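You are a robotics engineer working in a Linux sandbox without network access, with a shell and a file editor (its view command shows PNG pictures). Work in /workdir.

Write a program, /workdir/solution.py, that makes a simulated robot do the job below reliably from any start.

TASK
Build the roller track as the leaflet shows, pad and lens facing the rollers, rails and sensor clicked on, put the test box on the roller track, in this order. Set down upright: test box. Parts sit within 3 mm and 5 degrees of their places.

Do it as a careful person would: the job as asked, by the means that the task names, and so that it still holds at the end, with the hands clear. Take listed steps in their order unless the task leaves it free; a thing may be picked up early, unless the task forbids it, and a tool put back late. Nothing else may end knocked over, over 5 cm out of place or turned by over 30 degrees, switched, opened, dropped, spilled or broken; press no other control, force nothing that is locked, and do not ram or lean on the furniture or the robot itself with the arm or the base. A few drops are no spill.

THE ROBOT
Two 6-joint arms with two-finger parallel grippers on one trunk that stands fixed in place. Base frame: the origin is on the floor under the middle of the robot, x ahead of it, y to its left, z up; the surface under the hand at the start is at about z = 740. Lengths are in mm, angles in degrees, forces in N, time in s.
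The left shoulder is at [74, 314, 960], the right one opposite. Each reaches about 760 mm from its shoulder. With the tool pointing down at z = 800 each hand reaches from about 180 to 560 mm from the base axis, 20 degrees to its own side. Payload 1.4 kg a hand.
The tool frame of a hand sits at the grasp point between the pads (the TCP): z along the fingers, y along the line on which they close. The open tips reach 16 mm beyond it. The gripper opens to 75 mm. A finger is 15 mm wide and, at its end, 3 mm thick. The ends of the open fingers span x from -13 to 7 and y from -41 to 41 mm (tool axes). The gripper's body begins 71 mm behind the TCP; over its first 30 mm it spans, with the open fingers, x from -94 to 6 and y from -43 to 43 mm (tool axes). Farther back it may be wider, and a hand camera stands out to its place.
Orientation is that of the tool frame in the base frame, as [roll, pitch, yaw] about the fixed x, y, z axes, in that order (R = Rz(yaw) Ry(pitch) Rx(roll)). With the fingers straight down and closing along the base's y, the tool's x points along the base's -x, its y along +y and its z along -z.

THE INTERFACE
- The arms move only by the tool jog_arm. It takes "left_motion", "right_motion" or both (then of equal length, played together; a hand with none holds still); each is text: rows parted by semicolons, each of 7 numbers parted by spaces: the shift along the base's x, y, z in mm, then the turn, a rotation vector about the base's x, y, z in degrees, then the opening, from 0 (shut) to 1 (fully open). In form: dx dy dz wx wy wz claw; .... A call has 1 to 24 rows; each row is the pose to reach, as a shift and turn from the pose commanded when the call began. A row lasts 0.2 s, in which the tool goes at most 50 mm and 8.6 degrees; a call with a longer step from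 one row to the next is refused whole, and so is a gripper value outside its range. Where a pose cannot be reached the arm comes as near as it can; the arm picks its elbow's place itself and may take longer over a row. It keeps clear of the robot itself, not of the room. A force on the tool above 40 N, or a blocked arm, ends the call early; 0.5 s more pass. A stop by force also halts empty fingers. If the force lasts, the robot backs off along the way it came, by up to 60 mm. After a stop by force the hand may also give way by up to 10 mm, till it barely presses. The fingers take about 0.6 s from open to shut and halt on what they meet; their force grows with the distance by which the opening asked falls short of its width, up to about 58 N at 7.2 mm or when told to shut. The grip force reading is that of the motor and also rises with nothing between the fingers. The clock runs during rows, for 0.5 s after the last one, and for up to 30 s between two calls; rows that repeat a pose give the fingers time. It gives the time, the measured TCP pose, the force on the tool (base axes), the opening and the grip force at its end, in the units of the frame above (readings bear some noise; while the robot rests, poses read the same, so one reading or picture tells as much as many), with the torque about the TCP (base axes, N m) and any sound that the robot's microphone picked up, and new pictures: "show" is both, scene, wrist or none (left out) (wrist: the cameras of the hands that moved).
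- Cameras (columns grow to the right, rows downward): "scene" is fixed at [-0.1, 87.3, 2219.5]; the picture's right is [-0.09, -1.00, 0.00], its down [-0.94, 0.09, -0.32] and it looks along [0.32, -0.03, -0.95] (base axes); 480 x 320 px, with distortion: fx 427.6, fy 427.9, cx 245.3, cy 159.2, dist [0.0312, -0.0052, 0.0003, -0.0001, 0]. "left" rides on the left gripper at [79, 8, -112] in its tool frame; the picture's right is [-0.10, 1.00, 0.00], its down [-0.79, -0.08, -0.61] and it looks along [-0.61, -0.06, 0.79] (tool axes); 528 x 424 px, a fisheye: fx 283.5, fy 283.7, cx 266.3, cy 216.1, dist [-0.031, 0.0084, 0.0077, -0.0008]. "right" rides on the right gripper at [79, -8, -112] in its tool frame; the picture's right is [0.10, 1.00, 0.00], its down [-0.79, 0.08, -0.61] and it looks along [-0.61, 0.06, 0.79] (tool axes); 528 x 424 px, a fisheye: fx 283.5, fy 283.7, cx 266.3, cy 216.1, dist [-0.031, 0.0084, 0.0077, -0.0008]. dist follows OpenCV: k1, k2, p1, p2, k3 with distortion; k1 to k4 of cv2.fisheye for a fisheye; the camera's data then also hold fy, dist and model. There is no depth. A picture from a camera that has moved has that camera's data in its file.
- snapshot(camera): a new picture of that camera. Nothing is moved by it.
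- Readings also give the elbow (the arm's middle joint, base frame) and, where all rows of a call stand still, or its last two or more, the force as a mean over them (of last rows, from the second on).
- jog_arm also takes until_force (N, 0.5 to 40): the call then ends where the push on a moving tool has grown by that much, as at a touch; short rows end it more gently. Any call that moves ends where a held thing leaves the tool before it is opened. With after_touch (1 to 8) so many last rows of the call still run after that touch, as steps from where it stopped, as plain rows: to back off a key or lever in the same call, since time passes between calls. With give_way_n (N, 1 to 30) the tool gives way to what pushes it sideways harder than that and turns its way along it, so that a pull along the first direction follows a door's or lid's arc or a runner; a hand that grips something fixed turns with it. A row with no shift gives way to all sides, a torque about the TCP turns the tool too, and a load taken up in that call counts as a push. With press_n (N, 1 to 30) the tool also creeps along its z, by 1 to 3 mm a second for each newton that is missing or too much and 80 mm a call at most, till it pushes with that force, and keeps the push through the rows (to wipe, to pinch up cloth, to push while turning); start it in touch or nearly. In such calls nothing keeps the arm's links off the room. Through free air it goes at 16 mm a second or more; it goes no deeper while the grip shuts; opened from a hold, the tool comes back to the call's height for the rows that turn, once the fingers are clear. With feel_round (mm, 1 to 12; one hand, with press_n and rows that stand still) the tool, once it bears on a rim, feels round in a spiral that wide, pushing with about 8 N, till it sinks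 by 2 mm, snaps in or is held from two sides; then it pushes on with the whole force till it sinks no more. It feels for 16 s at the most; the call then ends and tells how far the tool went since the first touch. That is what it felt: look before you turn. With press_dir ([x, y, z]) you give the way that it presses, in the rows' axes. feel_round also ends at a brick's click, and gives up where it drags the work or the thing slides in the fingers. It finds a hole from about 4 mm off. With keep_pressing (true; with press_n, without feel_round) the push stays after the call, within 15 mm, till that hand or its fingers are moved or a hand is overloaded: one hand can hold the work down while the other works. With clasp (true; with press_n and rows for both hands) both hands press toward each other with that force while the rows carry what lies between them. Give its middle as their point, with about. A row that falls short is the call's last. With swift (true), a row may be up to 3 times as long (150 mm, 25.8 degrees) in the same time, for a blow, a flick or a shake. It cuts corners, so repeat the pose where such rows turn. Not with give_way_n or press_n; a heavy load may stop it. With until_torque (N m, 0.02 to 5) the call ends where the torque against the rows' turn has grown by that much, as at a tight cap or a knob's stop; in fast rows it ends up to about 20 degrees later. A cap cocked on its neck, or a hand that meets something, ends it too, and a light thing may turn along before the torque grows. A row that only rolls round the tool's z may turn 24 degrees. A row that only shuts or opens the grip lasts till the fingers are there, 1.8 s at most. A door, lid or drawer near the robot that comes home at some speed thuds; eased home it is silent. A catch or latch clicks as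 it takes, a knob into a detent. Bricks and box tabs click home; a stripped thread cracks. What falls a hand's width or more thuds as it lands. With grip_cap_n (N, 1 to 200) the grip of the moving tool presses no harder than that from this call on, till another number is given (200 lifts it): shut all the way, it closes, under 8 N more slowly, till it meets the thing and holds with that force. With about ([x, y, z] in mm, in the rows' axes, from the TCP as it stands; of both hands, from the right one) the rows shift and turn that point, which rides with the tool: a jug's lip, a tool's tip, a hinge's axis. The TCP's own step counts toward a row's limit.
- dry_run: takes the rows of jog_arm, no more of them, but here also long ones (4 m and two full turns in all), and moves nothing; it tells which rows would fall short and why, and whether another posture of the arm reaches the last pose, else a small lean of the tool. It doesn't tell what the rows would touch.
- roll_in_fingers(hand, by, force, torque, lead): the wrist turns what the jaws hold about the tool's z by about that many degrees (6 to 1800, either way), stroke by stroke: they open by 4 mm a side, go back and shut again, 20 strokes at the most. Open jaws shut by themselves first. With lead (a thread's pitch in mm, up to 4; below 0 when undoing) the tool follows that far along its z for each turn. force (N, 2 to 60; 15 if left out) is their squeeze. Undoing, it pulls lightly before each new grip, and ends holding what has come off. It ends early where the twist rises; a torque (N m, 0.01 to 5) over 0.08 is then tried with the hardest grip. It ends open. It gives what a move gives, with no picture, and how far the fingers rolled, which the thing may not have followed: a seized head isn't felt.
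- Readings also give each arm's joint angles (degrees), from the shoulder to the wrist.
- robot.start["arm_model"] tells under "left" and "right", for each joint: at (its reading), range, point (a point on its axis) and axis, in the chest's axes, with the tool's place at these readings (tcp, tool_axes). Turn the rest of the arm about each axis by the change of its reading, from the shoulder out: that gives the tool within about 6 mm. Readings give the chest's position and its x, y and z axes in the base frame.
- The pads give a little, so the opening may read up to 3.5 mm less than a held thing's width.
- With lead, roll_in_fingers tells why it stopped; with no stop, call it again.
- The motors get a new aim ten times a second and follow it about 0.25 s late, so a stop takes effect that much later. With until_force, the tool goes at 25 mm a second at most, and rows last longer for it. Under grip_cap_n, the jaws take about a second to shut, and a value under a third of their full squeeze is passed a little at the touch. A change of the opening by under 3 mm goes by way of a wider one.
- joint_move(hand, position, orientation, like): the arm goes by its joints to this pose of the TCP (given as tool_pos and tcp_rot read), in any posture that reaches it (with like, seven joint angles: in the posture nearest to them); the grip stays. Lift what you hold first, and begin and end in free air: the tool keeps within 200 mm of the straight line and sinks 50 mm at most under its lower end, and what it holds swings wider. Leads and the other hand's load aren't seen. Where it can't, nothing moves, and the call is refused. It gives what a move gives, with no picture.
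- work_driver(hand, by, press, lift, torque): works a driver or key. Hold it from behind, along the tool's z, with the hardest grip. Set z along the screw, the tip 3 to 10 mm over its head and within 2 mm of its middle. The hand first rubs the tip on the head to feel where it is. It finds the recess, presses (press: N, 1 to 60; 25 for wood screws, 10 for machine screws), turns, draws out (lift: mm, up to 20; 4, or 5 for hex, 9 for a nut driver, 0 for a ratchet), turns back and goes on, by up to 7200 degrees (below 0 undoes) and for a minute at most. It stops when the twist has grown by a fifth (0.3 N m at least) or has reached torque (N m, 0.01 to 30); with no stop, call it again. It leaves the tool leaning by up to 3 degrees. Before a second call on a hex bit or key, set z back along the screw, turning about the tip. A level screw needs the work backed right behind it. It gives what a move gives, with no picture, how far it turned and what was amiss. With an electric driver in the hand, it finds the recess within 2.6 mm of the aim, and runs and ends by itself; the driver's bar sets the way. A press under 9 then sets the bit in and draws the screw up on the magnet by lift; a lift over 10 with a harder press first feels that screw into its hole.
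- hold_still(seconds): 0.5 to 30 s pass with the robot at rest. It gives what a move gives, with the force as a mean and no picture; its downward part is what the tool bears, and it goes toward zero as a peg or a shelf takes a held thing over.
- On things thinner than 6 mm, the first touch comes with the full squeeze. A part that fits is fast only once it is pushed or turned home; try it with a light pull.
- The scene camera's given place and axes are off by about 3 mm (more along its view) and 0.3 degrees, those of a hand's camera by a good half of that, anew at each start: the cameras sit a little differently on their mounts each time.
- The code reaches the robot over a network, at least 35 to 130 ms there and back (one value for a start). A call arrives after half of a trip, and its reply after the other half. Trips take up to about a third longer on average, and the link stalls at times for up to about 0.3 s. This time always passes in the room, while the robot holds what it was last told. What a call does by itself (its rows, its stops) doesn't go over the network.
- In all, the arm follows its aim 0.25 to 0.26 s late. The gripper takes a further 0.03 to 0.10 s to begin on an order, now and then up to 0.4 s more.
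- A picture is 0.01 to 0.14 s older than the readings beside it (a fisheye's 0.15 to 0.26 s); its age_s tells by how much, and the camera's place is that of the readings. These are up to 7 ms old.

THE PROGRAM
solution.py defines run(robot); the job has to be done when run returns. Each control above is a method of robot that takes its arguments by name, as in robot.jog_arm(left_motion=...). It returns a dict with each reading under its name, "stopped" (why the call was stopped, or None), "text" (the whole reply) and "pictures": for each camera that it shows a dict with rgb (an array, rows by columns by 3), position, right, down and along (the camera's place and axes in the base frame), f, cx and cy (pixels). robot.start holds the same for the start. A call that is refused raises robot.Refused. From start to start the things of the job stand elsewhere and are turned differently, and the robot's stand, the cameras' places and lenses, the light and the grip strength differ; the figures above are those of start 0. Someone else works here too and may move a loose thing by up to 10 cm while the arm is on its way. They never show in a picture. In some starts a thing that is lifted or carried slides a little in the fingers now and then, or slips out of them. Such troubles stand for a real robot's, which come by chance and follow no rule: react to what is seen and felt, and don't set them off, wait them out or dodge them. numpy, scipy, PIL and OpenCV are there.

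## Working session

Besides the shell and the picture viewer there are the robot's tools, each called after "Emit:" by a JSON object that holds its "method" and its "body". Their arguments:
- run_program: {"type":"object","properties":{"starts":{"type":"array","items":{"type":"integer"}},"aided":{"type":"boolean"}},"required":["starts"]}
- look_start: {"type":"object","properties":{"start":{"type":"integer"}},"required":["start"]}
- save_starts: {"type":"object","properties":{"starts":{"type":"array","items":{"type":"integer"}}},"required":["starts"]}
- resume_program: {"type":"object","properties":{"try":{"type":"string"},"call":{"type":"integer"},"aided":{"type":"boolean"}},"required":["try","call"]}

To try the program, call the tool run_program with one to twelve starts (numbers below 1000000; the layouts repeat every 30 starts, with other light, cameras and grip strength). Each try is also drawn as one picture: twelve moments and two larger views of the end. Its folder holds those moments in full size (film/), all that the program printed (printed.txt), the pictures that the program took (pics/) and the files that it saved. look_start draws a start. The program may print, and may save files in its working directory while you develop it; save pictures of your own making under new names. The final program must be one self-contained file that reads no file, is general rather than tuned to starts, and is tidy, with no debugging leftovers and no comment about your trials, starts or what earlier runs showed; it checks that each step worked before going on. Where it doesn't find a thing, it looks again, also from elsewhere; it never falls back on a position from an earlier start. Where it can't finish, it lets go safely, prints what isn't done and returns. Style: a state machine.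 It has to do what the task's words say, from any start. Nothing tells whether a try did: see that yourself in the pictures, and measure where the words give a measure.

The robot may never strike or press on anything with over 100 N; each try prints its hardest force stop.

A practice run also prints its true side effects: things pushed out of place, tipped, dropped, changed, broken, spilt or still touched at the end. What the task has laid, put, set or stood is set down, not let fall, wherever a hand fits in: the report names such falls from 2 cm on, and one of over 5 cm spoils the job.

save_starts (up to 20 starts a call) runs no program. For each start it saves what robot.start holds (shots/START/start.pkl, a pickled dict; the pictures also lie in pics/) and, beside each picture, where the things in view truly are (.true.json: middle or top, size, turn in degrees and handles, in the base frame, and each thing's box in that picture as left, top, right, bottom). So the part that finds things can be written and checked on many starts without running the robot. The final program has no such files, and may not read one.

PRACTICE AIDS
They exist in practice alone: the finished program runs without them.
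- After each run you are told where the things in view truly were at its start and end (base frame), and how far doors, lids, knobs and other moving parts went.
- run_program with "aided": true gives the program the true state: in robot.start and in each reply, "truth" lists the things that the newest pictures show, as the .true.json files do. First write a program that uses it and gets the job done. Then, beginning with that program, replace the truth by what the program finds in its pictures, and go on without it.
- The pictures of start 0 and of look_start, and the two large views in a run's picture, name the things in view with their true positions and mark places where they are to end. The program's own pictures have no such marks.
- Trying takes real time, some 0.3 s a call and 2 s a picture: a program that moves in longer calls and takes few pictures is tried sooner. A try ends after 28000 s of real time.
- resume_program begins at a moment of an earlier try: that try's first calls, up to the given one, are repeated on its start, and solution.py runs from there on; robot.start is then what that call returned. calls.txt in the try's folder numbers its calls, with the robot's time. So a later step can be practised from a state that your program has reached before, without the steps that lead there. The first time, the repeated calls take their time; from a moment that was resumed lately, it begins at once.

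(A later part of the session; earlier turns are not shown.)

```bash
cd /workdir/dev; cat src/p5_planner.py
```

```text
# ---------------------------------------------------------------------------------------------
# The map and the planner
# ---------------------------------------------------------------------------------------------

TABLE_SOLIDS = [((400, 0, TABLE - 200), (900, 1200, 200), 0)]
ROBOT_SOLIDS = [((-50, 0, 645), (200, 450, 200), 0), ((-20, 0, 1000), (130, 150, 300), 0)]
LEAFLET_SOLIDS = [((0, 160, -40), (212, 162, 41), 0)]
LOOK_HEIGHT = 75.0


class Thing:
    """A part at pose T. seat is its pose in the frame once it is built in."""

    def __init__(self, kind, T, seat=None):
        self.kind, self.T, self.seat = kind, T, seat
        self.facing_known, self.misses = not kind.mark, 0


class Obstacles:
    """Rounded boxes, each with the distance that one would like to keep from it."""

    def __init__(self, members):
        solids = [(T @ pose(middle), half, radius, wish) for T, group, wish in members for middle, half, radius in group]
        back, self.half, self.radius, self.wish = (np.array(column) for column in zip(*solids))
        self.back = inv(back)

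    def distances(self, points, radii, only=slice(None)):
        """For points (... x n x 3) with radii: the least distance from each solid."""
        back = self.back[only]
        local = (points @ back[:, :3, :3].reshape(-1, 3).T).reshape(points.shape[:-1] + (-1, 3)) + back[:, :3, 3]
        out = np.abs(local) - self.half[only]
        gap = np.sqrt((np.maximum(out, 0) ** 2).sum(-1)) + np.minimum(out.max(-1), 0)
        return (gap - np.reshape(radii, (-1, 1))).min(-2) - self.radius[only]

    def cost(self, points, radii):
        """For each set of balls: infinite if they touch, else rising as they come closer than wished."""
        flock = points.reshape(-1, 3)
        middle = (flock.min(0) + flock.max(0)) / 2
        near = self.distances(middle[None], norm(flock - middle).max() + 60) < 0
        gaps = self.distances(points, radii, near)
        lack = np.maximum(1 - gaps / self.wish[near], 0)
        return np.where(gaps.min(-1) < 0.8, np.inf, 40 * (lack ** 2).sum(-1))


def part_balls(kind):
    """Balls that roughly fill a part."""
    radius = min(kind.half.min(), 14)
    middles = grid(*(np.linspace(radius - h, h - radius, int((h - radius) / 10 + 0.99) + 1) for h in kind.half))
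    return np.c_[middles, np.full(len(middles), radius + 2)]


def robot_balls(hand, tools, balls):
    """The balls that ride on the tool and those of the arm, for a stack of tool poses."""
    middles, radii = arm_balls(hand, posture_of(hand, tools))
    return np.concatenate([carry(tools, balls[:, :3]), middles], 1), np.r_[balls[:, 3], radii]


class Site:
    """Where everything stands, and the tool poses at which a hand has had trouble."""

    def __init__(self):
        self.frame = self.cradle = self.leaflet = None
        self.things, self.shunned = [], {hand: [] for hand in SIDE}

    def obstacles(self, without=None, wary=0):
        members = [(np.eye(4), TABLE_SOLIDS, 3), (np.eye(4), ROBOT_SOLIDS, 40), (self.leaflet, LEAFLET_SOLIDS, 35),
                   (self.frame, FRAME_SOLIDS, 6), (self.cradle, CRADLE_SOLIDS, 5)]
        members += [(thing.T, thing.kind.solids, 5 if thing.kind.round or thing.seat is not None else 18)
                    for thing in self.things if thing is not without]
        return Obstacles([(T, solids, wish + wary) for T, solids, wish in members if T is not None])

    def missing(self):
        return [kind for kind, count in STOCK.items() for _ in range(count - sum(t.kind is kind for t in self.things))]

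    def slots(self, holder):
        height = AXLE_HEIGHT if holder is self.frame else CRADLE_AXLE_HEIGHT
        return [holder @ pose((x, 0, height)) for x in SLOT_X]

    def taken(self, T):
        return any(norm(thing.T[:3, 3] - T[:3, 3]) < 12 for thing in self.things)

    def rests_in(self, holder, thing):
        return thing.kind.round and holder is not None and any(norm(thing.T[:3, 3] - T[:3, 3]) < 8 for T in self.slots(holder))

    def model(self, holder, without=None):
        """The shape of the frame or the cradle with what is in it, and the things that it includes."""
        inside = [thing for thing in self.things if thing is not without
                  and (self.rests_in(holder, thing) or holder is self.frame and thing.seat is not None)]
        members = [(thing.kind.shape, carry(inv(holder), thing.T[:3, 3])) for thing in inside]
        return Shape.union([(FRAME if holder is self.frame else CRADLE, np.zeros(3))] + members), inside

    def over_frame(self, thing):
        x, y, _ = carry(inv(self.frame), thing.T[:3, 3])
        return -170 < x < 200 and -90 < y < 115

    def on_table(self, thing):
        return not thing.kind.round and thing.T[2, 3] < TABLE + thing.kind.half[2] + 15

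    def built_up_to(self, kind):
        """A copy of the map as it will be when the turn of a kind of part comes."""
        site, steps = copy.copy(self), leaflet_steps()
        earlier = dict(steps[:[step[0] for step in steps].index(kind)])
        site.things = ([thing for thing in self.things if thing.kind not in earlier]
                       + [Thing(sort, self.frame @ seat, seat) for sort, seats in earlier.items() for seat in seats])
        return site

    def in_the_way(self, thing):
        """Whether a loose part reaches in between the frame's plates."""
        x, y, _ = carry(inv(self.frame) @ thing.T, thing.kind.skin).T
        return thing.seat is None and not self.rests_in(self.frame, thing) and ((x > -145) & (x < 174) & (np.abs(y) < 66)).any()

    def filled(self, seat):
        return any(thing.seat is not None and np.allclose(thing.seat, seat) for thing in self.things)

    def open_step(self):
        """The first step that is not done: its kind of part and its empty seats."""
        for kind, seats in leaflet_steps():
            empty = [seat for seat in seats if not self.filled(seat)]
            if empty:
                return kind, empty
        return None, []

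    def spots(self, thing):
        """Poses at which a part can be put by, each with a cost for the lack of room there."""
        if thing.kind.round:
            return [(T, 0) for holder in (self.frame, self.cradle) for T in self.slots(holder) if not self.taken(T)]
        balls, obstacles = part_balls(thing.kind), self.obstacles(without=thing)
        spots = []
        for yaw in range(0, 360 // len(thing.kind.turns), 30):
            T = np.array([flat(x, y, yaw, TABLE + thing.kind.half[2]) for x, y in grid(range(240, 560, 50), span(450, 50))])
            room = obstacles.distances(carry(T, balls[:, :3]), balls[:, 3], slice(1, None)).min(1)
            x, y, _ = carry(inv(self.frame), T[:, :3, 3]).T
            good = (room > 22) & ((np.abs(x) > 190) | (np.abs(y) > 90))
            spots += [(spot, max(0, 60 - r) / 5) for spot, r in zip(T[good], room[good])]
        return spots


def in_sight(grasp, point):
    """Whether the hand camera sees this point of the held part, or its twin, clear of the fingers."""
    x, _, z = carry(inv(grasp), [point, np.multiply(point, (-1, -1, 1))]).T
    return bool(((x > 22) & (x < 79 + 0.02 * (z + 112)) & (z > -70)).any())


def grasps_of(kind):
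    """Tool poses in the part's axes, with the width between the fingers and a cost for each."""
    tools, widths, costs = [], [], []
    itself = Obstacles([(np.eye(4), kind.solids, 1)])
    for axis, point, width, cost in kind.grips:
        closing, body = np.eye(3)[axis], gripper_balls(width + 2 * kind.gap)
        body = body[body[:, 2] < -45]
        for y in (closing, -closing):
            for lean in span(75, 3.75 if kind is SENSOR else 7.5):
                z = rot(lean * closing) @ (0, 0, -1)
                G = pose(point, np.c_[np.cross(y, z), y, z])
                crowding = 0.5 * max(0, 14 - itself.distances(carry(G, body[:, :3]), body[:, 3]).min()) ** 2
                if crowding < 50:
                    tools.append(G)
                    widths.append(width)
                    costs.append(cost + crowding + (0 if kind.eye is None or in_sight(G, kind.eye) else 12))
    return np.array(tools), np.array(widths), np.array(costs)


GRASPS = {kind: grasps_of(kind) for kind in STOCK}


def slants_of(kind):
    """A loose part tips and turns into fingers that close askew: the (tilt, twist, cost) that it allows."""
    tilts, twists = [0] if kind.round else span(22, 11), span(28, 14) if kind is SENSOR else [0]
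    return [(tilt, twist, np.hypot(tilt, 0.7 * twist) ** 1.5 / 3.7) for tilt in tilts for twist in twists]


def cants_of(kind):
    """A rail can be started on its pins a little canted, and pressed home afterwards."""
    return [(0, 0, 0)] + [(tilt, 0, 40 + tilt ** 2) for tilt in (-10, -7, -4, 4, 7, 10) if kind is RAIL]


def backed(T, distance):
    """A tool pose drawn back the way that open fingers leave a part: upward, square to their closing line."""
    y = T[..., :3, 1]
    way = (0, 0, 1) - y * y[..., 2:]
    return pose(T[..., :3, 3] + distance * way / np.maximum(norm(way), 1e-6)[..., None], T[..., :3, :3])


class Stance:
    """All the ways in which one hand can hold a part at one pose, with their costs.

    Reach is reckoned for all at once; the room for the gripper only when a grasp is asked about.
    """

    def __init__(self, site, hand, thing, T, obstacles, slants=((0, 0, 0),), grasps=None):
        self.hand, self.kind, self.T, self.obstacles = hand, thing.kind, T, obstacles
        self.grasps = grasps or GRASPS[thing.kind]
        rolls = [turn(y=angle) for angle in (span(40, 8) if thing.kind.round else [0])]
        square = (T @ np.array([a @ b for a in thing.kind.turns for b in rolls])[:, None] @ self.grasps[0]).reshape(-1, 4, 4)
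        hinge, up = np.cross(square[:, :3, 1], (0, 0, 1)), np.tile((0, 0, 1), (len(square), 1))
        tools = np.concatenate([displaced(square, np.c_[abs(tilt) / 6 * up, tilt * hinge + twist * up]) for tilt, twist, _ in slants])
        u = posture_of(hand, tools)
        room = np.minimum(joint_room(hand, u), joint_room(hand, u + [0, 0, LOOK_HEIGHT, 0, 0, 0]) + 4)
        lean = np.degrees(np.arccos(np.clip(-tools[:, 2, 2], -1, 1)))
        cost = np.maximum(25 - room, 0) ** 2 / 40 + (lean / 13) ** 2 + np.repeat([slant[2] for slant in slants], len(square))
        cost[(room < 4) | (np.abs(tools[:, 2, 1]) > 0.7)] = np.inf
        self.tools, self.cost = tools.reshape(-1, len(self.grasps[0]), 4, 4), cost.reshape(-1, len(self.grasps[0]))
        for failed in site.shunned[hand]:
            turned = 3 - (self.tools[..., :3, :3] * failed[:3, :3]).sum((-1, -2))
            self.cost += 40 * np.exp(-(norm(self.tools[..., :3, 3] - failed[:3, 3]) / 30) ** 2 - turned / 0.06)
        self.checked = np.zeros(self.cost.shape, bool)

    def tool(self, g):
        return self.tools[self.cost[:, g].argmin(), g]

    def firm(self, g):
        """Whether the cheapest way with grasp g was checked for room; if not, it is now."""
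        t = self.cost[:, g].argmin()
        if self.checked[t, g]:
            return True
        balls = gripper_balls(min(self.grasps[1][g] + 2 * self.kind.gap, FULL_OPENING))
        way = np.array([backed(self.tools[t, g], distance) for distance in (0, 15, 40)])
        self.cost[t, g] += self.obstacles.cost(*robot_balls(self.hand, way, balls)).max()
        self.checked[t, g] = True
        return False


class Move:
    """One pick and place. It ends in a seat, or at a place from which the next move goes on."""

    def __init__(self, thing, start, end, seat):
        self.thing, self.hand, self.start, self.end, self.seat = thing, start.hand, start, end, seat
        self.grasp = self.width = self.opening = self.pick = self.place = self.rest = None

    def totals(self):
        return self.start.cost.min(0) + self.end.cost.min(0) + self.end.grasps[2]

    def bound(self):
        return self.totals().min()

    def settle(self, limit):
        """Chooses the grasp and gives its cost, or infinity if that is not below the limit.

        grasp is the tool in the axes of the held part, pick the tool in those of the part as it lies now.
        place is the pose of the part while it is still held at the end, rest its pose once it is let go.
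        """
        while True:
            totals = self.totals()
            g = totals.argmin()
            if totals[g] >= limit:
                return np.inf
            if self.start.firm(g) and self.end.firm(g):
                break
        self.grasp, self.width = self.end.grasps[0][g], self.end.grasps[1][g]
        self.opening = min(self.width + 2 * self.thing.kind.gap, FULL_OPENING)
        self.pick, place = inv(self.thing.T) @ self.start.tool(g), self.end.tool(g) @ inv(self.grasp)
        self.rest, feet = pose(self.end.T[:3, 3], rot((0, 0, yaw_of(place)))), self.thing.kind.feet
        self.place = pose((carry(self.rest, feet) - carry(place, feet)).mean(0)) @ place
        return totals[g]


def cheapest(chains, limit=1000.0):
    """Of chains (extra cost, moves) the first move of the cheapest, and the chain's cost."""
    best = None
    bounds = [extra + sum(move.bound() for move in moves) for extra, moves in chains]
    for i in np.argsort(bounds):
        if bounds[i] >= limit:
            break
        total, moves = chains[i]
        for k, move in enumerate(moves):
            total += move.settle(limit - total - sum(later.bound() for later in moves[k + 1:]))
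            if total >= limit:
                break
        else:
            best, limit = moves[0], total
    return best, limit


REGRASP_COST = 30.0


def plan_move(site, things, seat, aside=False):
    """The next move that brings one of the things to the seat; with aside, only to a free spot."""
    direct, stances = [], {}
    for thing in things:
        obstacles = site.obstacles(without=thing)
        starts = [Stance(site, hand, thing, thing.T, obstacles, slants_of(thing.kind)) for hand in SIDE]
        ends = [Stance(site, hand, thing, site.frame @ seat, obstacles, cants_of(thing.kind)) for hand in SIDE]
        stances[thing] = starts, ends
        direct += [(8.0 * thing.misses, [Move(thing, start, end, seat)]) for start, end in zip(starts, ends)]
    best, limit = cheapest([] if aside else direct)
    if limit < REGRASP_COST:
        return best, limit
    thing = min(things, key=lambda t: min(start.cost.min() for start in stances[t][0]) + 8.0 * t.misses)
    starts, ends = stances[thing]
    chains = []
    for T, crowding in site.spots(thing):
        there = [Stance(site, hand, thing, T, starts[0].obstacles) for hand in SIDE]
        crowding += REGRASP_COST + (norm(T[:3, 3] - thing.T[:3, 3]) + norm(T[:2, 3] - site.frame[:2, 3])) / 200
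        chains += [(crowding, [Move(thing, starts[i], there[i], None), Move(thing, there[j], ends[j], seat)])
                   for i in (0, 1) for j in (0, 1)]
    detour, cost = cheapest(chains, limit)
    return (detour, cost) if detour else (best, limit)


def picking_cost(site, thing):
    obstacles = site.obstacles(without=thing)
    starts = [Stance(site, hand, thing, thing.T, obstacles, slants_of(thing.kind)) for hand in SIDE]
    return cheapest([(0, [Move(thing, start, start, None)]) for start in starts])[1] / 2


def gets_hemmed_in(site, thing):
    """Whether a part beside the frame is much harder to pick up once the track is built that far."""
    if not site.on_table(thing) or norm(thing.T[:2, 3] - site.frame[:2, 3]) > 260:
        return False
    later = picking_cost(site.built_up_to(thing.kind), thing)
    log('   hemmed', thing.kind.name, round(later), later > 30 and round(picking_cost(site, thing)))
    return later > 30 and later > picking_cost(site, thing) + 15


def plan_ending(site, move, held, seat=None):
    """The move as it can end with the part as it is now held: in the seat, else at a free spot. Or None."""
    thing, grasps = move.thing, (inv(held)[None], np.array([move.width]), np.zeros(1))
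    obstacles = site.obstacles(without=thing)

    def ending(T, seat, *slants):
        end = Stance(site, move.hand, thing, T, obstacles, *slants, grasps=grasps)
        return [Move(thing, end, end, seat)]

    seated = seat is not None and cheapest([(0, ending(site.frame @ seat, seat, cants_of(thing.kind)))], 400)[0]
    return seated or cheapest([(crowding + norm(T[:3, 3] - move.rest[:3, 3]) / 50, ending(T, None))
                               for T, crowding in site.spots(thing)])[0]


def parking(hand, eye):
    """A pose beside the robot in which the arm hides the least of the table from a camera at eye."""
    side, table = SIDE[hand], grid(range(200, 700, 40), span(560, 40), [TABLE + 30])
    tools = tool_of(hand, grid(side * np.arange(75, 136, 15), [280], [206], [0], [0], [0]))
    middles, radii = robot_balls(hand, tools, gripper_balls(FULL_OPENING)[-12:])
    rays = (table - eye) / norm(table - eye)[:, None]
    hidden = (norm(np.cross((middles - eye)[:, :, None], rays)) < radii[:, None] + 15).any(1).sum(1)
    return tools[np.argmin(hidden + 2 * np.arange(len(tools)))]


def viewpoint(site, point, distance, hands=tuple(SIDE), unlike=()):
    """The hand and the tool pose from which a hand camera has a steep, free view of a point."""
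    options = []
    for hand in hands:
        toward = point - shoulder(hand)
        R = tool_of(hand, grid([np.degrees(np.arctan2(toward[1], toward[0]))], [0], [0], range(-30, 61, 15), [0], span(100, 20)))
        rays = R[:, :3, :3] @ GAZE
        tools = pose(point - distance * rays - R[:, :3, :3] @ MOUNT[hand][:3, 3], R[:, :3, :3])
        u = posture_of(hand, tools)
        costs = (60 * (1 + rays[:, 2]) + np.maximum(20 - joint_room(hand, u), 0) ** 2 / 10 + np.abs(u[:, 5]) / 50
                 + sum(30 * np.exp(-(norm(rays - ray) / 0.3) ** 2) for ray in unlike)
                 + site.obstacles(wary=30).cost(*robot_balls(hand, tools, gripper_balls(FULL_OPENING))))
        options += [(cost, hand, T) for cost, T, room in zip(costs, tools, joint_room(hand, u)) if room > 3 and cost < np.inf]
    if not options:
        raise Trouble('there is no place to look from')
    return min(options, key=lambda option: option[0])[1:]


def route(hand, start, end, balls, obstacles):
    """A path between two tool poses, as a function of the fraction: arched as much as it takes to stay clear."""
    u0, u1 = posture_of(hand, start), posture_of(hand, end)

    def postures(s, arch):
        return u0 + s[:, None] * (u1 - u0) + np.sin(np.pi * s[:, None]).clip(0) ** 0.8 * [0, *arch, 0, 0, 0]

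    def rating(arch):
        u = postures(np.linspace(0, 1, 25), arch)
        room = obstacles.distances(*robot_balls(hand, tool_of(hand, u), balls))
        wished = np.minimum(np.maximum(obstacles.wish + 10, 22), np.minimum(room[0], room[-1]) - 2)
        return min((room - wished).min(), joint_room(hand, u[1:-1]).min() - 1, 0)

    ratings = {}
    for arch in sorted(map(tuple, grid([0, -50, 40, -110], [0, 25, 55, 100, 160])), key=norm):
        ratings[arch] = rating(arch)
        if ratings[arch] == 0:
            break
    arch = max(ratings, key=ratings.get)
    return lambda s: tool_of(hand, postures(s, arch))
```

```bash
cd /workdir/dev; cat src/p6_survey.py src/p7_worker.py
```

```text
# ---------------------------------------------------------------------------------------------
# Finding things anywhere on the table. A pattern is a list of layers (heights, weighted points):
# the points are laid over a map of the picture, as it would fall on planes at those heights.
# ---------------------------------------------------------------------------------------------

WORK_AREA = ((480, 0), (390, 660))
HUES = {'blue': (116, 40, 0.25), 'yellow': (-80, 14, 0.42), 'orange': (-33, 19, 0.4), 'brown': (-52, 19, 0.14),
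        'green': (-140, 40, 0.2)}     # hue, its spread and the least saturation, all against the table's grey


def ramp(value, middle, width):
    return np.clip(0.5 + (value - middle) / width, 0, 1)


def colours(view):
    """For each colour that matters, how surely each pixel has it."""
    if view.colours:
        return view.colours
    uv = view.pixels(grid(range(200, 700, 10), span(500, 10), [TABLE]))
    table = sample(view.smooth, uv[view.sees(uv)][None])[0]
    grey = np.median(table[table.sum(1) >= np.percentile(table.sum(1), 35)], 0)
    level = np.log((view.smooth + 4) / (grey + 4))
    red, blue = level[..., 0] - level[..., 1], level[..., 2] - level[..., 1]
    hue, saturation = np.degrees(np.arctan2(blue, red)), np.hypot(red, blue)
    maps = {name: ramp(-np.abs(hue - middle), -spread, 8) * ramp(saturation, least, least / 2)
            for name, (middle, spread, least) in HUES.items()}
    maps['dark'] = ramp(-level.max(2), 0.8, 0.3)
    maps['grey'] = ramp(-saturation, -0.25, 0.1)
    weakest, square = view.smooth.min(2), np.ones((21, 21))
    maps['ink'] = ramp(1 - weakest / np.maximum(cv2.morphologyEx(weakest, cv2.MORPH_CLOSE, square), 1), 0.22, 0.25)
    maps['bright'] = ramp(weakest / np.maximum(cv2.morphologyEx(weakest, cv2.MORPH_OPEN, square[:7, :7]), 1), 1.15, 0.3)
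    view.colours.update(maps)
    return maps


def weighted(points, total):
    return np.c_[points, np.full(len(points), total / len(points))]


def patch(x0, x1, y0, y1, step=1.5):
    return grid(np.arange(x0 + step / 2, x1, step), np.arange(y0 + step / 2, y1, step))


def block_pattern(half, rim=9):
    """A block shows its colour all over its footprint, at every height, and not around it."""
    x, y, z = half
    around = patch(-x - rim, x + rim, -y - rim, y + rim)
    around = around[(np.abs(around) > (x + 1, y + 1)).any(1)]
    return [((2, 2 * z - 1), np.vstack([weighted(patch(-x, x, -y, y), 1), weighted(around, -0.6)]))]


def bars(x0, x1, ys, total, width=10):
    return weighted(np.vstack([patch(x0, x1, y - width / 2, y + width / 2) for y in ys]), total)


def leaflet_pattern():
    """The title and the eight drawings are inked, the rows between them are blank."""
    drawings = [a + offset for a in (-155, -52, 52, 155) for offset in span(28, 4)]
    gaps, row = [a + offset for a in (-103, 0, 103) for offset in span(4, 2)], span(200, 4)
    rows = [(272, row[row < 8], 0.2), (272, row[row > 30], -0.2), (290, row, -0.1), (218, row, -0.15),
            (180, drawings, 0.4), (138, row, -0.2), (102, row[row > -45], -0.15), (50, drawings, 0.4), (75, gaps, -0.1)]
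    slant = np.radians(LEAFLET_SLANT)
    return [([b * np.sin(slant)], weighted(grid(a, [b * np.cos(slant)]), total)) for b, a, total in rows]


LEAFLET_SLANT = 55.0
FRAME_PATTERN = [([PLATE_TOP], np.vstack([bars(-156, 187, (-67, 67), 1), bars(-156, 187, (-48, 48), -0.5),
                                          bars(-186, -162, (-67, 67), -0.15), bars(193, 217, (-67, 67), -0.15)])),
                 ([17], weighted(np.vstack([patch(x - 7, x + 7, -50, 50) for x in (-143, 135)]), 0.3))]
CRADLE_PATTERN = [([8, 28], np.vstack([bars(-145, 145, (-69, 69), 1, 14), bars(-145, 145, (-95, 95), -0.6),
                                       bars(-170, -150, (-69, 69), -0.2), bars(150, 170, (-69, 69), -0.2)]))]


def pattern_scores(view, image, pattern, yaws, area, cell):
    """The pattern's score at every yaw and every cell of an area (middle, reach), and the cells."""
    border = int(max(norm(points[:, :2]).max() for _, points in pattern) / cell) + 1
    xs, ys = (middle + span(reach + border * cell, cell) for middle, reach in zip(*area))
    cells = grid(xs, ys, [TABLE]).reshape(len(xs), len(ys), 3)
    size = fft.next_fast_len(len(xs), True), fft.next_fast_len(len(ys), True)
    spectra = np.zeros((len(yaws), size[0], size[1] // 2 + 1), np.complex64)
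    for heights, points in pattern:
        planes = [view.pixels(cells + (0, 0, height)) for height in heights]
        layer = fft.rfft2(np.mean([sample(image, uv) * view.sees(uv) for uv in planes], 0, np.float32), size)
        for spectrum, yaw in zip(spectra, yaws):
            index = np.rint(-points[:, :2] @ rot((0, 0, yaw))[:2, :2].T / cell).astype(int)
            kernel = np.bincount(np.ravel_multi_index(index.T, size, 'wrap'), points[:, 2], size[0] * size[1])
            spectrum += layer * fft.rfft2(kernel.reshape(size).astype(np.float32))
    inner = np.s_[border:len(xs) - border, border:len(ys) - border]
    return fft.irfft2(spectra, size)[(..., *inner)], cells[inner]


def match_pattern(view, image, pattern, yaws, area, count=1):
    """The best few places of a pattern as (score, pose on the table)."""
    scores, cells = pattern_scores(view, image, pattern, yaws, area, 5.0)
    found = []
    for _ in range(count):
        k, i, j = np.unravel_index(scores.argmax(), scores.shape)
        scores[:, norm(cells - cells[i, j]) < 15] = -1
        close = yaws[k] + (yaws[1] - yaws[0]) * span(1, 0.25)
        fine, places = pattern_scores(view, image, pattern, close, (cells[i, j, :2], (12, 12)), 2.0)
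        k, i, j = np.unravel_index(fine.argmax(), fine.shape)
        found.append((float(fine.max()), flat(*places[i, j, :2], close[k])))
    return sorted(found, key=lambda result: -result[0])


def levelled(T, like):
    """T with the height and the tilt of another pose."""
    return displaced(like, difference(like, T) * [1, 1, 0, 0, 0, 1])


def fit_on_table(view, shape, candidates):
    """Of some rough poses of a big shape, the one whose edges fit best, and that fit."""
    results = []
    for T in candidates:
        expected = inv(view.T) @ T
        fit = refine(view, shape, expected, expected, expected, (8, 8, 0.5, 0.1, 0.1, 3), sigmas=(2, 1.4, 1, 0.7, 0.7))
        results.append((levelled(view.T @ fit.M, T), fit))
    return max(results, key=lambda result: result[1].share)


def shown(view, M, points, others):
    """The pixels of points of a shape at pose M in camera axes, and which of them nothing else hides."""
    P = carry(M, points)
    free = view.sees(view.project(P))
    for other, M_other in others:
        free &= ~other.hides(inv(M_other)[:3, 3], carry(inv(M_other), P), 1.5)
    return view.project(P), free


def colour_share(view, kind, T, others=()):
    """How much of the picture's area that a part at pose T would fill has the part's colour."""
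    M = inv(view.T) @ T
    uv, free = shown(view, M, kind.skin, others)
    rays = inv(M)[:3, 3] - kind.skin
    areas = np.maximum((rays * kind.normals).sum(1), 0) / norm(rays) ** 3 * free
    share = sample(colours(view)[kind.colour], uv[None])[0] @ areas / max(areas.sum(), 1e-12)
    log('      colour', kind.colour, round(share, 2), free.sum())
    return share


def mark_rating(view, kind, T, others=()):
    """From -0.5 to 0.5: how well the mark that tells a part's front from its back agrees with a pose."""
    (colour, points), M = kind.mark, inv(view.T) @ T
    uv, free = shown(view, M, points, others)
    free &= ~Shape([centred(*kind.half)]).hides(inv(M)[:3, 3], points, -0.45)
    return (sample(colours(view)[colour], uv[None])[0] - 0.5) @ free / max(free.sum(), len(points) / 2)


def block_of(thing, margin=0):
    return thing.T, -thing.kind.half - margin, thing.kind.half + margin


def known_blocks(site, but=None):
    """The blocks that fill all that is on the map and has a colour."""
    blocks = [(site.leaflet, (-212, 0, 0), (212, 297, 0)), (site.cradle, (-148, -81, 0), (148, 81, 38))]
    blocks += [block_of(thing, 3) for thing in site.things if thing is not but and thing.kind is not ROLLER]
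    return [block for block in blocks if block[0] is not None and block[0] is not but]


def find_frame(view):
    found = match_pattern(view, colours(view)['bright'], FRAME_PATTERN, range(0, 360, 4), ((480, 0), (250, 400)), 3)
    T, fit = fit_on_table(view, FRAME, [T @ flip for _, T in found for flip in (np.eye(4), flat(31, 0, 180, 0))])
    return T if fit.good(0.4, 200) else None


def find_leaflet(view):
    (score, T), = match_pattern(view, colours(view)['ink'], leaflet_pattern(), range(-135, -44, 6), ((650, 0), (300, 500)))
    return T @ turn(x=LEAFLET_SLANT) if score > 0.25 else None


def find_cradle(view):
    (score, T), = match_pattern(view, colours(view)['brown'], CRADLE_PATTERN, range(-90, 90, 4), WORK_AREA)
    return T if score > 0.3 else None


def count_rollers(site, view):
    """Maps the rollers in the cradle; an empty slot shows wood."""
    for T in site.slots(site.cradle):
        uv = view.pixels(carry(T, grid([-3, 0, 3], span(45, 5), [2])))
        blue, brown = (sample(colours(view)[colour], uv[None]).mean() for colour in ('blue', 'brown'))
        kind = BRAKE if blue > 0.5 else ROLLER if brown < 0.4 else None
        if kind in site.missing() and view.sees(uv).mean() > 0.8:
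            site.things.append(Thing(kind, T))


def find_block(view, kind, area=WORK_AREA):
    """The best place for an upright part by its colour, and the score of that place."""
    yaws = range(0, 180, int(min(600 / kind.half.max(), 30)))
    (score, T), = match_pattern(view, colours(view)[kind.colour] - 0.35, block_pattern(kind.half), yaws, area)
    return raised(T, kind.half[2]), score


def take_stock(site, view):
    """Adds to the map what it lacks and the view shows."""
    if site.frame is None:
        site.frame = find_frame(view)
    if site.leaflet is None:
        site.leaflet = find_leaflet(view)
    if site.cradle is None or any(kind.round for kind in site.missing()):
        T = find_cradle(view.without(known_blocks(site, site.cradle)))
        if T is not None and view.sees(view.pixels(np.array(site.slots(T))[:, :3, 3])).all():
            site.things = [thing for thing in site.things if not site.rests_in(site.cradle, thing)]
            site.cradle = T
            count_rollers(site, view)
    for kind in site.missing():
        if not kind.round:
            T, score = find_block(view.without(known_blocks(site)), kind)
            log('found', kind.name, round(score, 2), T[:2, 3], round(yaw_of(T)))
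            if score > 0.3:
                site.things.append(Thing(kind, T))


# ---------------------------------------------------------------------------------------------
# Moving about and seeing from the hand
# ---------------------------------------------------------------------------------------------

CAMERA_TURNS = grid([0], [0], [-8, 0, 8], span(6, 0.6), span(6, 0.6), span(3, 1.5))
TABLE_SHIFTS = grid(span(20, 2.5), span(20, 2.5), span(8, 4), [0], [0], span(9, 3))
SEAT_SHIFTS = grid(span(10, 2), span(10, 2), span(14, 2), [0], [0], [0])
SLIDES = grid(span(14, 2), span(1.5, 1.5), span(12, 2), [0], span(14, 2), [0])


class Worker:
    """The two arms and the map. arm is the one at work; held is the pose in its tool of the part that it holds."""

    def __init__(self, robot):
        self.robot, self.site = robot, Site()
        self.arms = {hand: Arm(robot, hand) for hand in SIDE}
        self.arm, self.move, self.held = self.arms['right'], None, None

    def load(self):
        return None if self.held is None else self.move.thing

    def travel(self, T, pace=1.0):
        arm, balls = self.arm, gripper_balls(round(self.arm.opening))
        if self.load():
            load = part_balls(self.load().kind)
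            balls = np.vstack([balls, np.c_[carry(self.held, load[:, :3]), load[:, 3] + 8]])
        arm.follow(route(arm.hand, arm.aim, arm.aim_for(T), balls, self.site.obstacles(self.load())), pace)

    def park(self, hand):
        self.arm = self.arms[hand]
        if not self.arm.parked:
            self.travel(parking(hand, np.array(self.robot.start['pictures']['scene']['position'])))
            self.arm.parked = True

    def take_turn(self, hand):
        self.park('left' if hand == 'right' else 'right')
        self.arm = self.arms[hand]

    def look_at(self, point, distance, hands=tuple(SIDE), unlike=()):
        hand, T = viewpoint(self.site, point, distance, hands, unlike)
        self.take_turn(hand)
        self.travel(T)
        return self.arm.look()

    def hiders(self, view, but=()):
        """The shapes that may hide something else in a view, with their poses in the camera's axes."""
        return [(thing.kind.shape, inv(self.arm.mount) @ self.held if thing is self.load() else inv(view.T) @ thing.T)
                for thing in self.site.things if thing not in but]

    def fix_on_frame(self, view, wide=True):
        """Finds the camera's true pose from the frame and what is built into it."""
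        shape, inside = self.site.model(self.site.frame, self.load())
        expected = inv(view.T) @ self.site.frame
        others = self.hiders(view, inside + [t for t in self.site.things if t is not self.load() and self.site.rests_in(self.site.cradle, t)])
        starts = [expected] + (search(view, shape, expected, np.eye(4), CAMERA_TURNS, others) if wide else [])
        fit = best_fit(view, shape, starts, expected, inv(self.arm.mount), (6, 6, 6, 2, 2, 2), others)
        if not fit.good(0.5, 80):
            if wide:
                raise Trouble('the frame is not seen')
            return self.fix_on_frame(view)
        self.arm.anchor(view, self.site.frame @ inv(fit.M))

    def fit_standing(self, view, shape, guesses, others):
        """The fit of a shape that stands on the table near one of the guesses."""
        fits = []
        for T in guesses:
            expected, about = inv(view.T) @ T, inv(view.T) @ pose(T[:3, 3])
            starts = [expected] + search(view, shape, expected, about, TABLE_SHIFTS, others, 1 + 2 // len(guesses))
            fits.append(best_fit(view, shape, starts, expected, about, (20, 20, 4, 1, 1, 10), others))
        return max(fits, key=lambda fit: fit.share)

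    def find_cradle(self, view):
        site = self.site
        shape, inside = site.model(site.cradle, self.load())
        fit = self.fit_standing(view, shape, [site.cradle], self.hiders(view, inside))
        if not fit.good(0.55, 80):
            raise Trouble('the cradle is not where it was')
        T = levelled(view.T @ fit.M, site.cradle)
        self.arm.anchor(view, T @ inv(fit.M))
        for roller in inside:
            roller.T = T @ inv(site.cradle) @ roller.T
        site.cradle = T

    def find_on_table(self, view, thing, wide):
        """Finds a loose part by its edges, and with wide also by its colour all around."""
        kind, others = thing.kind, self.hiders(view, [thing]) + [(FRAME, inv(view.T) @ self.site.frame)]
        guesses = [thing.T]
        if wide:
            T, score = find_block(view.without(known_blocks(self.site, thing)), kind, (thing.T[:2, 3], (120, 120)))
            log('   colour', round(score, 2), difference(thing.T, T)[:2], round(yaw_of(T) - yaw_of(thing.T)))
            guesses += [T @ turn(z=angle) for angle in ((0, 22.5, 45, 67.5) if kind is SENSOR else (0,))]
        fit = self.fit_standing(view, kind.shape, guesses, others)
        if kind.mark and wide:
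            fit = self.tell_front(view, thing, levelled(view.T @ fit.M, thing.T), others)
        T = levelled(view.T @ fit.M, thing.T)
        if not (fit.good(0.55, 20) and colour_share(view, kind, view.T @ fit.M, others) > 0.45 and (wide or close(T, thing.T, 7, 4))):
            if wide:
                raise Trouble(f'the {kind.name} is not where it was')
            return self.find_on_table(view, thing, True)
        self.arm.anchor(view, T @ inv(fit.M))
        thing.T = max((T @ flip for flip in kind.turns), key=lambda option: option[:3, 0] @ thing.T[:3, 0])

    def tell_front(self, view, thing, T, others):
        """Of the fits that differ by whole sides of the part, the one that agrees with its mark."""
        kind = thing.kind
        poses = [T @ turn(z=angle) for angle in range(0, 360, 90 if kind is SENSOR else 180)]
        fits = [self.fit_standing(view, kind.shape, [T], others) for T in poses]
        ratings = [fit.share + mark_rating(view, kind, view.T @ fit.M, others)
                   + 0.3 * (thing.facing_known and close(T, thing.T, 20, 20)) for T, fit in zip(poses, fits)]
        log('   facing', np.array2string(np.array(ratings), precision=2))
        thing.facing_known = np.diff(sorted(ratings))[-1] > 0.25
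        return fits[np.argmax(ratings)]

    def find_in_holder(self, view, thing, holder):
        """Finds a part in or on the frame or the cradle; the camera's pose is known."""
        kind, (shape, inside) = thing.kind, self.site.model(holder, thing)
        others = self.hiders(view, inside + [thing]) + [(shape, inv(view.T) @ holder)]
        expected = inv(view.T) @ thing.T
        starts = [expected] + search(view, kind.shape, expected, expected, SEAT_SHIFTS, others, 2)
        fit = best_fit(view, kind.shape, starts, expected, expected, (3, 4, 3, 2, 2, 2), others, trust=0.2)
        T = view.T @ fit.M
        if not (fit.good(0.35 if kind is ROLLER else 0.5, 15) and colour_share(view, kind, T, others) > 0.4):
            raise Trouble(f'the {kind.name} is not where it should be')
        slot = min(self.site.slots(holder), key=lambda slot: norm(slot[:3, 3] - T[:3, 3]))
        off = carry(inv(slot) @ T, kind.feet)
        sunk = kind.round and np.abs(off[:, ::2]).max() < 7
        thing.T = pose(carry(slot, (0, off[:, 1].mean(), 0)), thing.T[:3, :3]) if sunk else T

    def find(self, view, thing, wide=True):
        """Brings the pose of a part up to date."""
        site = self.site
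        if site.rests_in(site.cradle, thing):
            self.find_cradle(view)
            self.find_in_holder(view, thing, site.cradle)
        elif site.over_frame(thing) and not site.on_table(thing):
            self.fix_on_frame(view, wide)
            self.find_in_holder(view, thing, site.frame)
        else:
            if site.over_frame(thing):
                self.fix_on_frame(view, wide)
            self.find_on_table(view, thing, wide)

    def neighbours_moved(self, view):
        """Follows the other loose parts near the hand, which someone may have shifted: whether any was."""
        site, moved = self.site, False
        for thing in site.things:
            if thing is not self.move.thing and site.on_table(thing) and norm(thing.T[:2, 3] - view.T[:2, 3]) < 330:
                blocks = known_blocks(site, thing) + ([(self.arm.true() @ self.held, *block_of(self.load(), 5)[1:])] if self.load() else [])
                T, score = find_block(view.without(blocks), thing.kind, (thing.T[:2, 3], (120, 120)))
                if score > 0.45 and colour_share(view, thing.kind, thing.T) < 0.3 and norm(T[:2, 3] - thing.T[:2, 3]) > 25:
                    log('   MOVED', thing.kind.name, thing.T[:2, 3], T[:2, 3], round(score, 2))
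                    thing.T, thing.facing_known, moved = T, not thing.kind.mark, True
        return moved

    def find_in_hand(self, view, wide):
        """Brings held up to date. Without wide, a part that is too hidden is taken to sit as before."""
        kind, about = self.move.thing.kind, inv(self.arm.mount)
        expected = about @ self.held
        others = [(self.site.model(self.site.frame, self.move.thing)[0], inv(view.T) @ self.site.frame)]
        starts = [expected] + search(view, kind.shape, expected, about, SLIDES, others, 2 if wide else 1)
        fit = best_fit(view, kind.shape, starts, expected, about, (5, 1.5, 5, 0.5, 5, 0.5), others, trust=0.05)
        if fit.good(0.45, 15) and colour_share(view, kind, view.T @ fit.M, others) > 0.4:
            self.held = self.arm.mount @ fit.M
        elif wide:
            raise Trouble(f'the {kind.name} is not seen in the hand')

    def gripping(self):
        return self.move.width - 5.5 < self.arm.opening < self.move.width + 3

    def check_grip(self):
        if not self.gripping():
            raise Trouble(f'the grip is {self.arm.opening:.1f} mm wide, not {self.move.width:.0f}')
```

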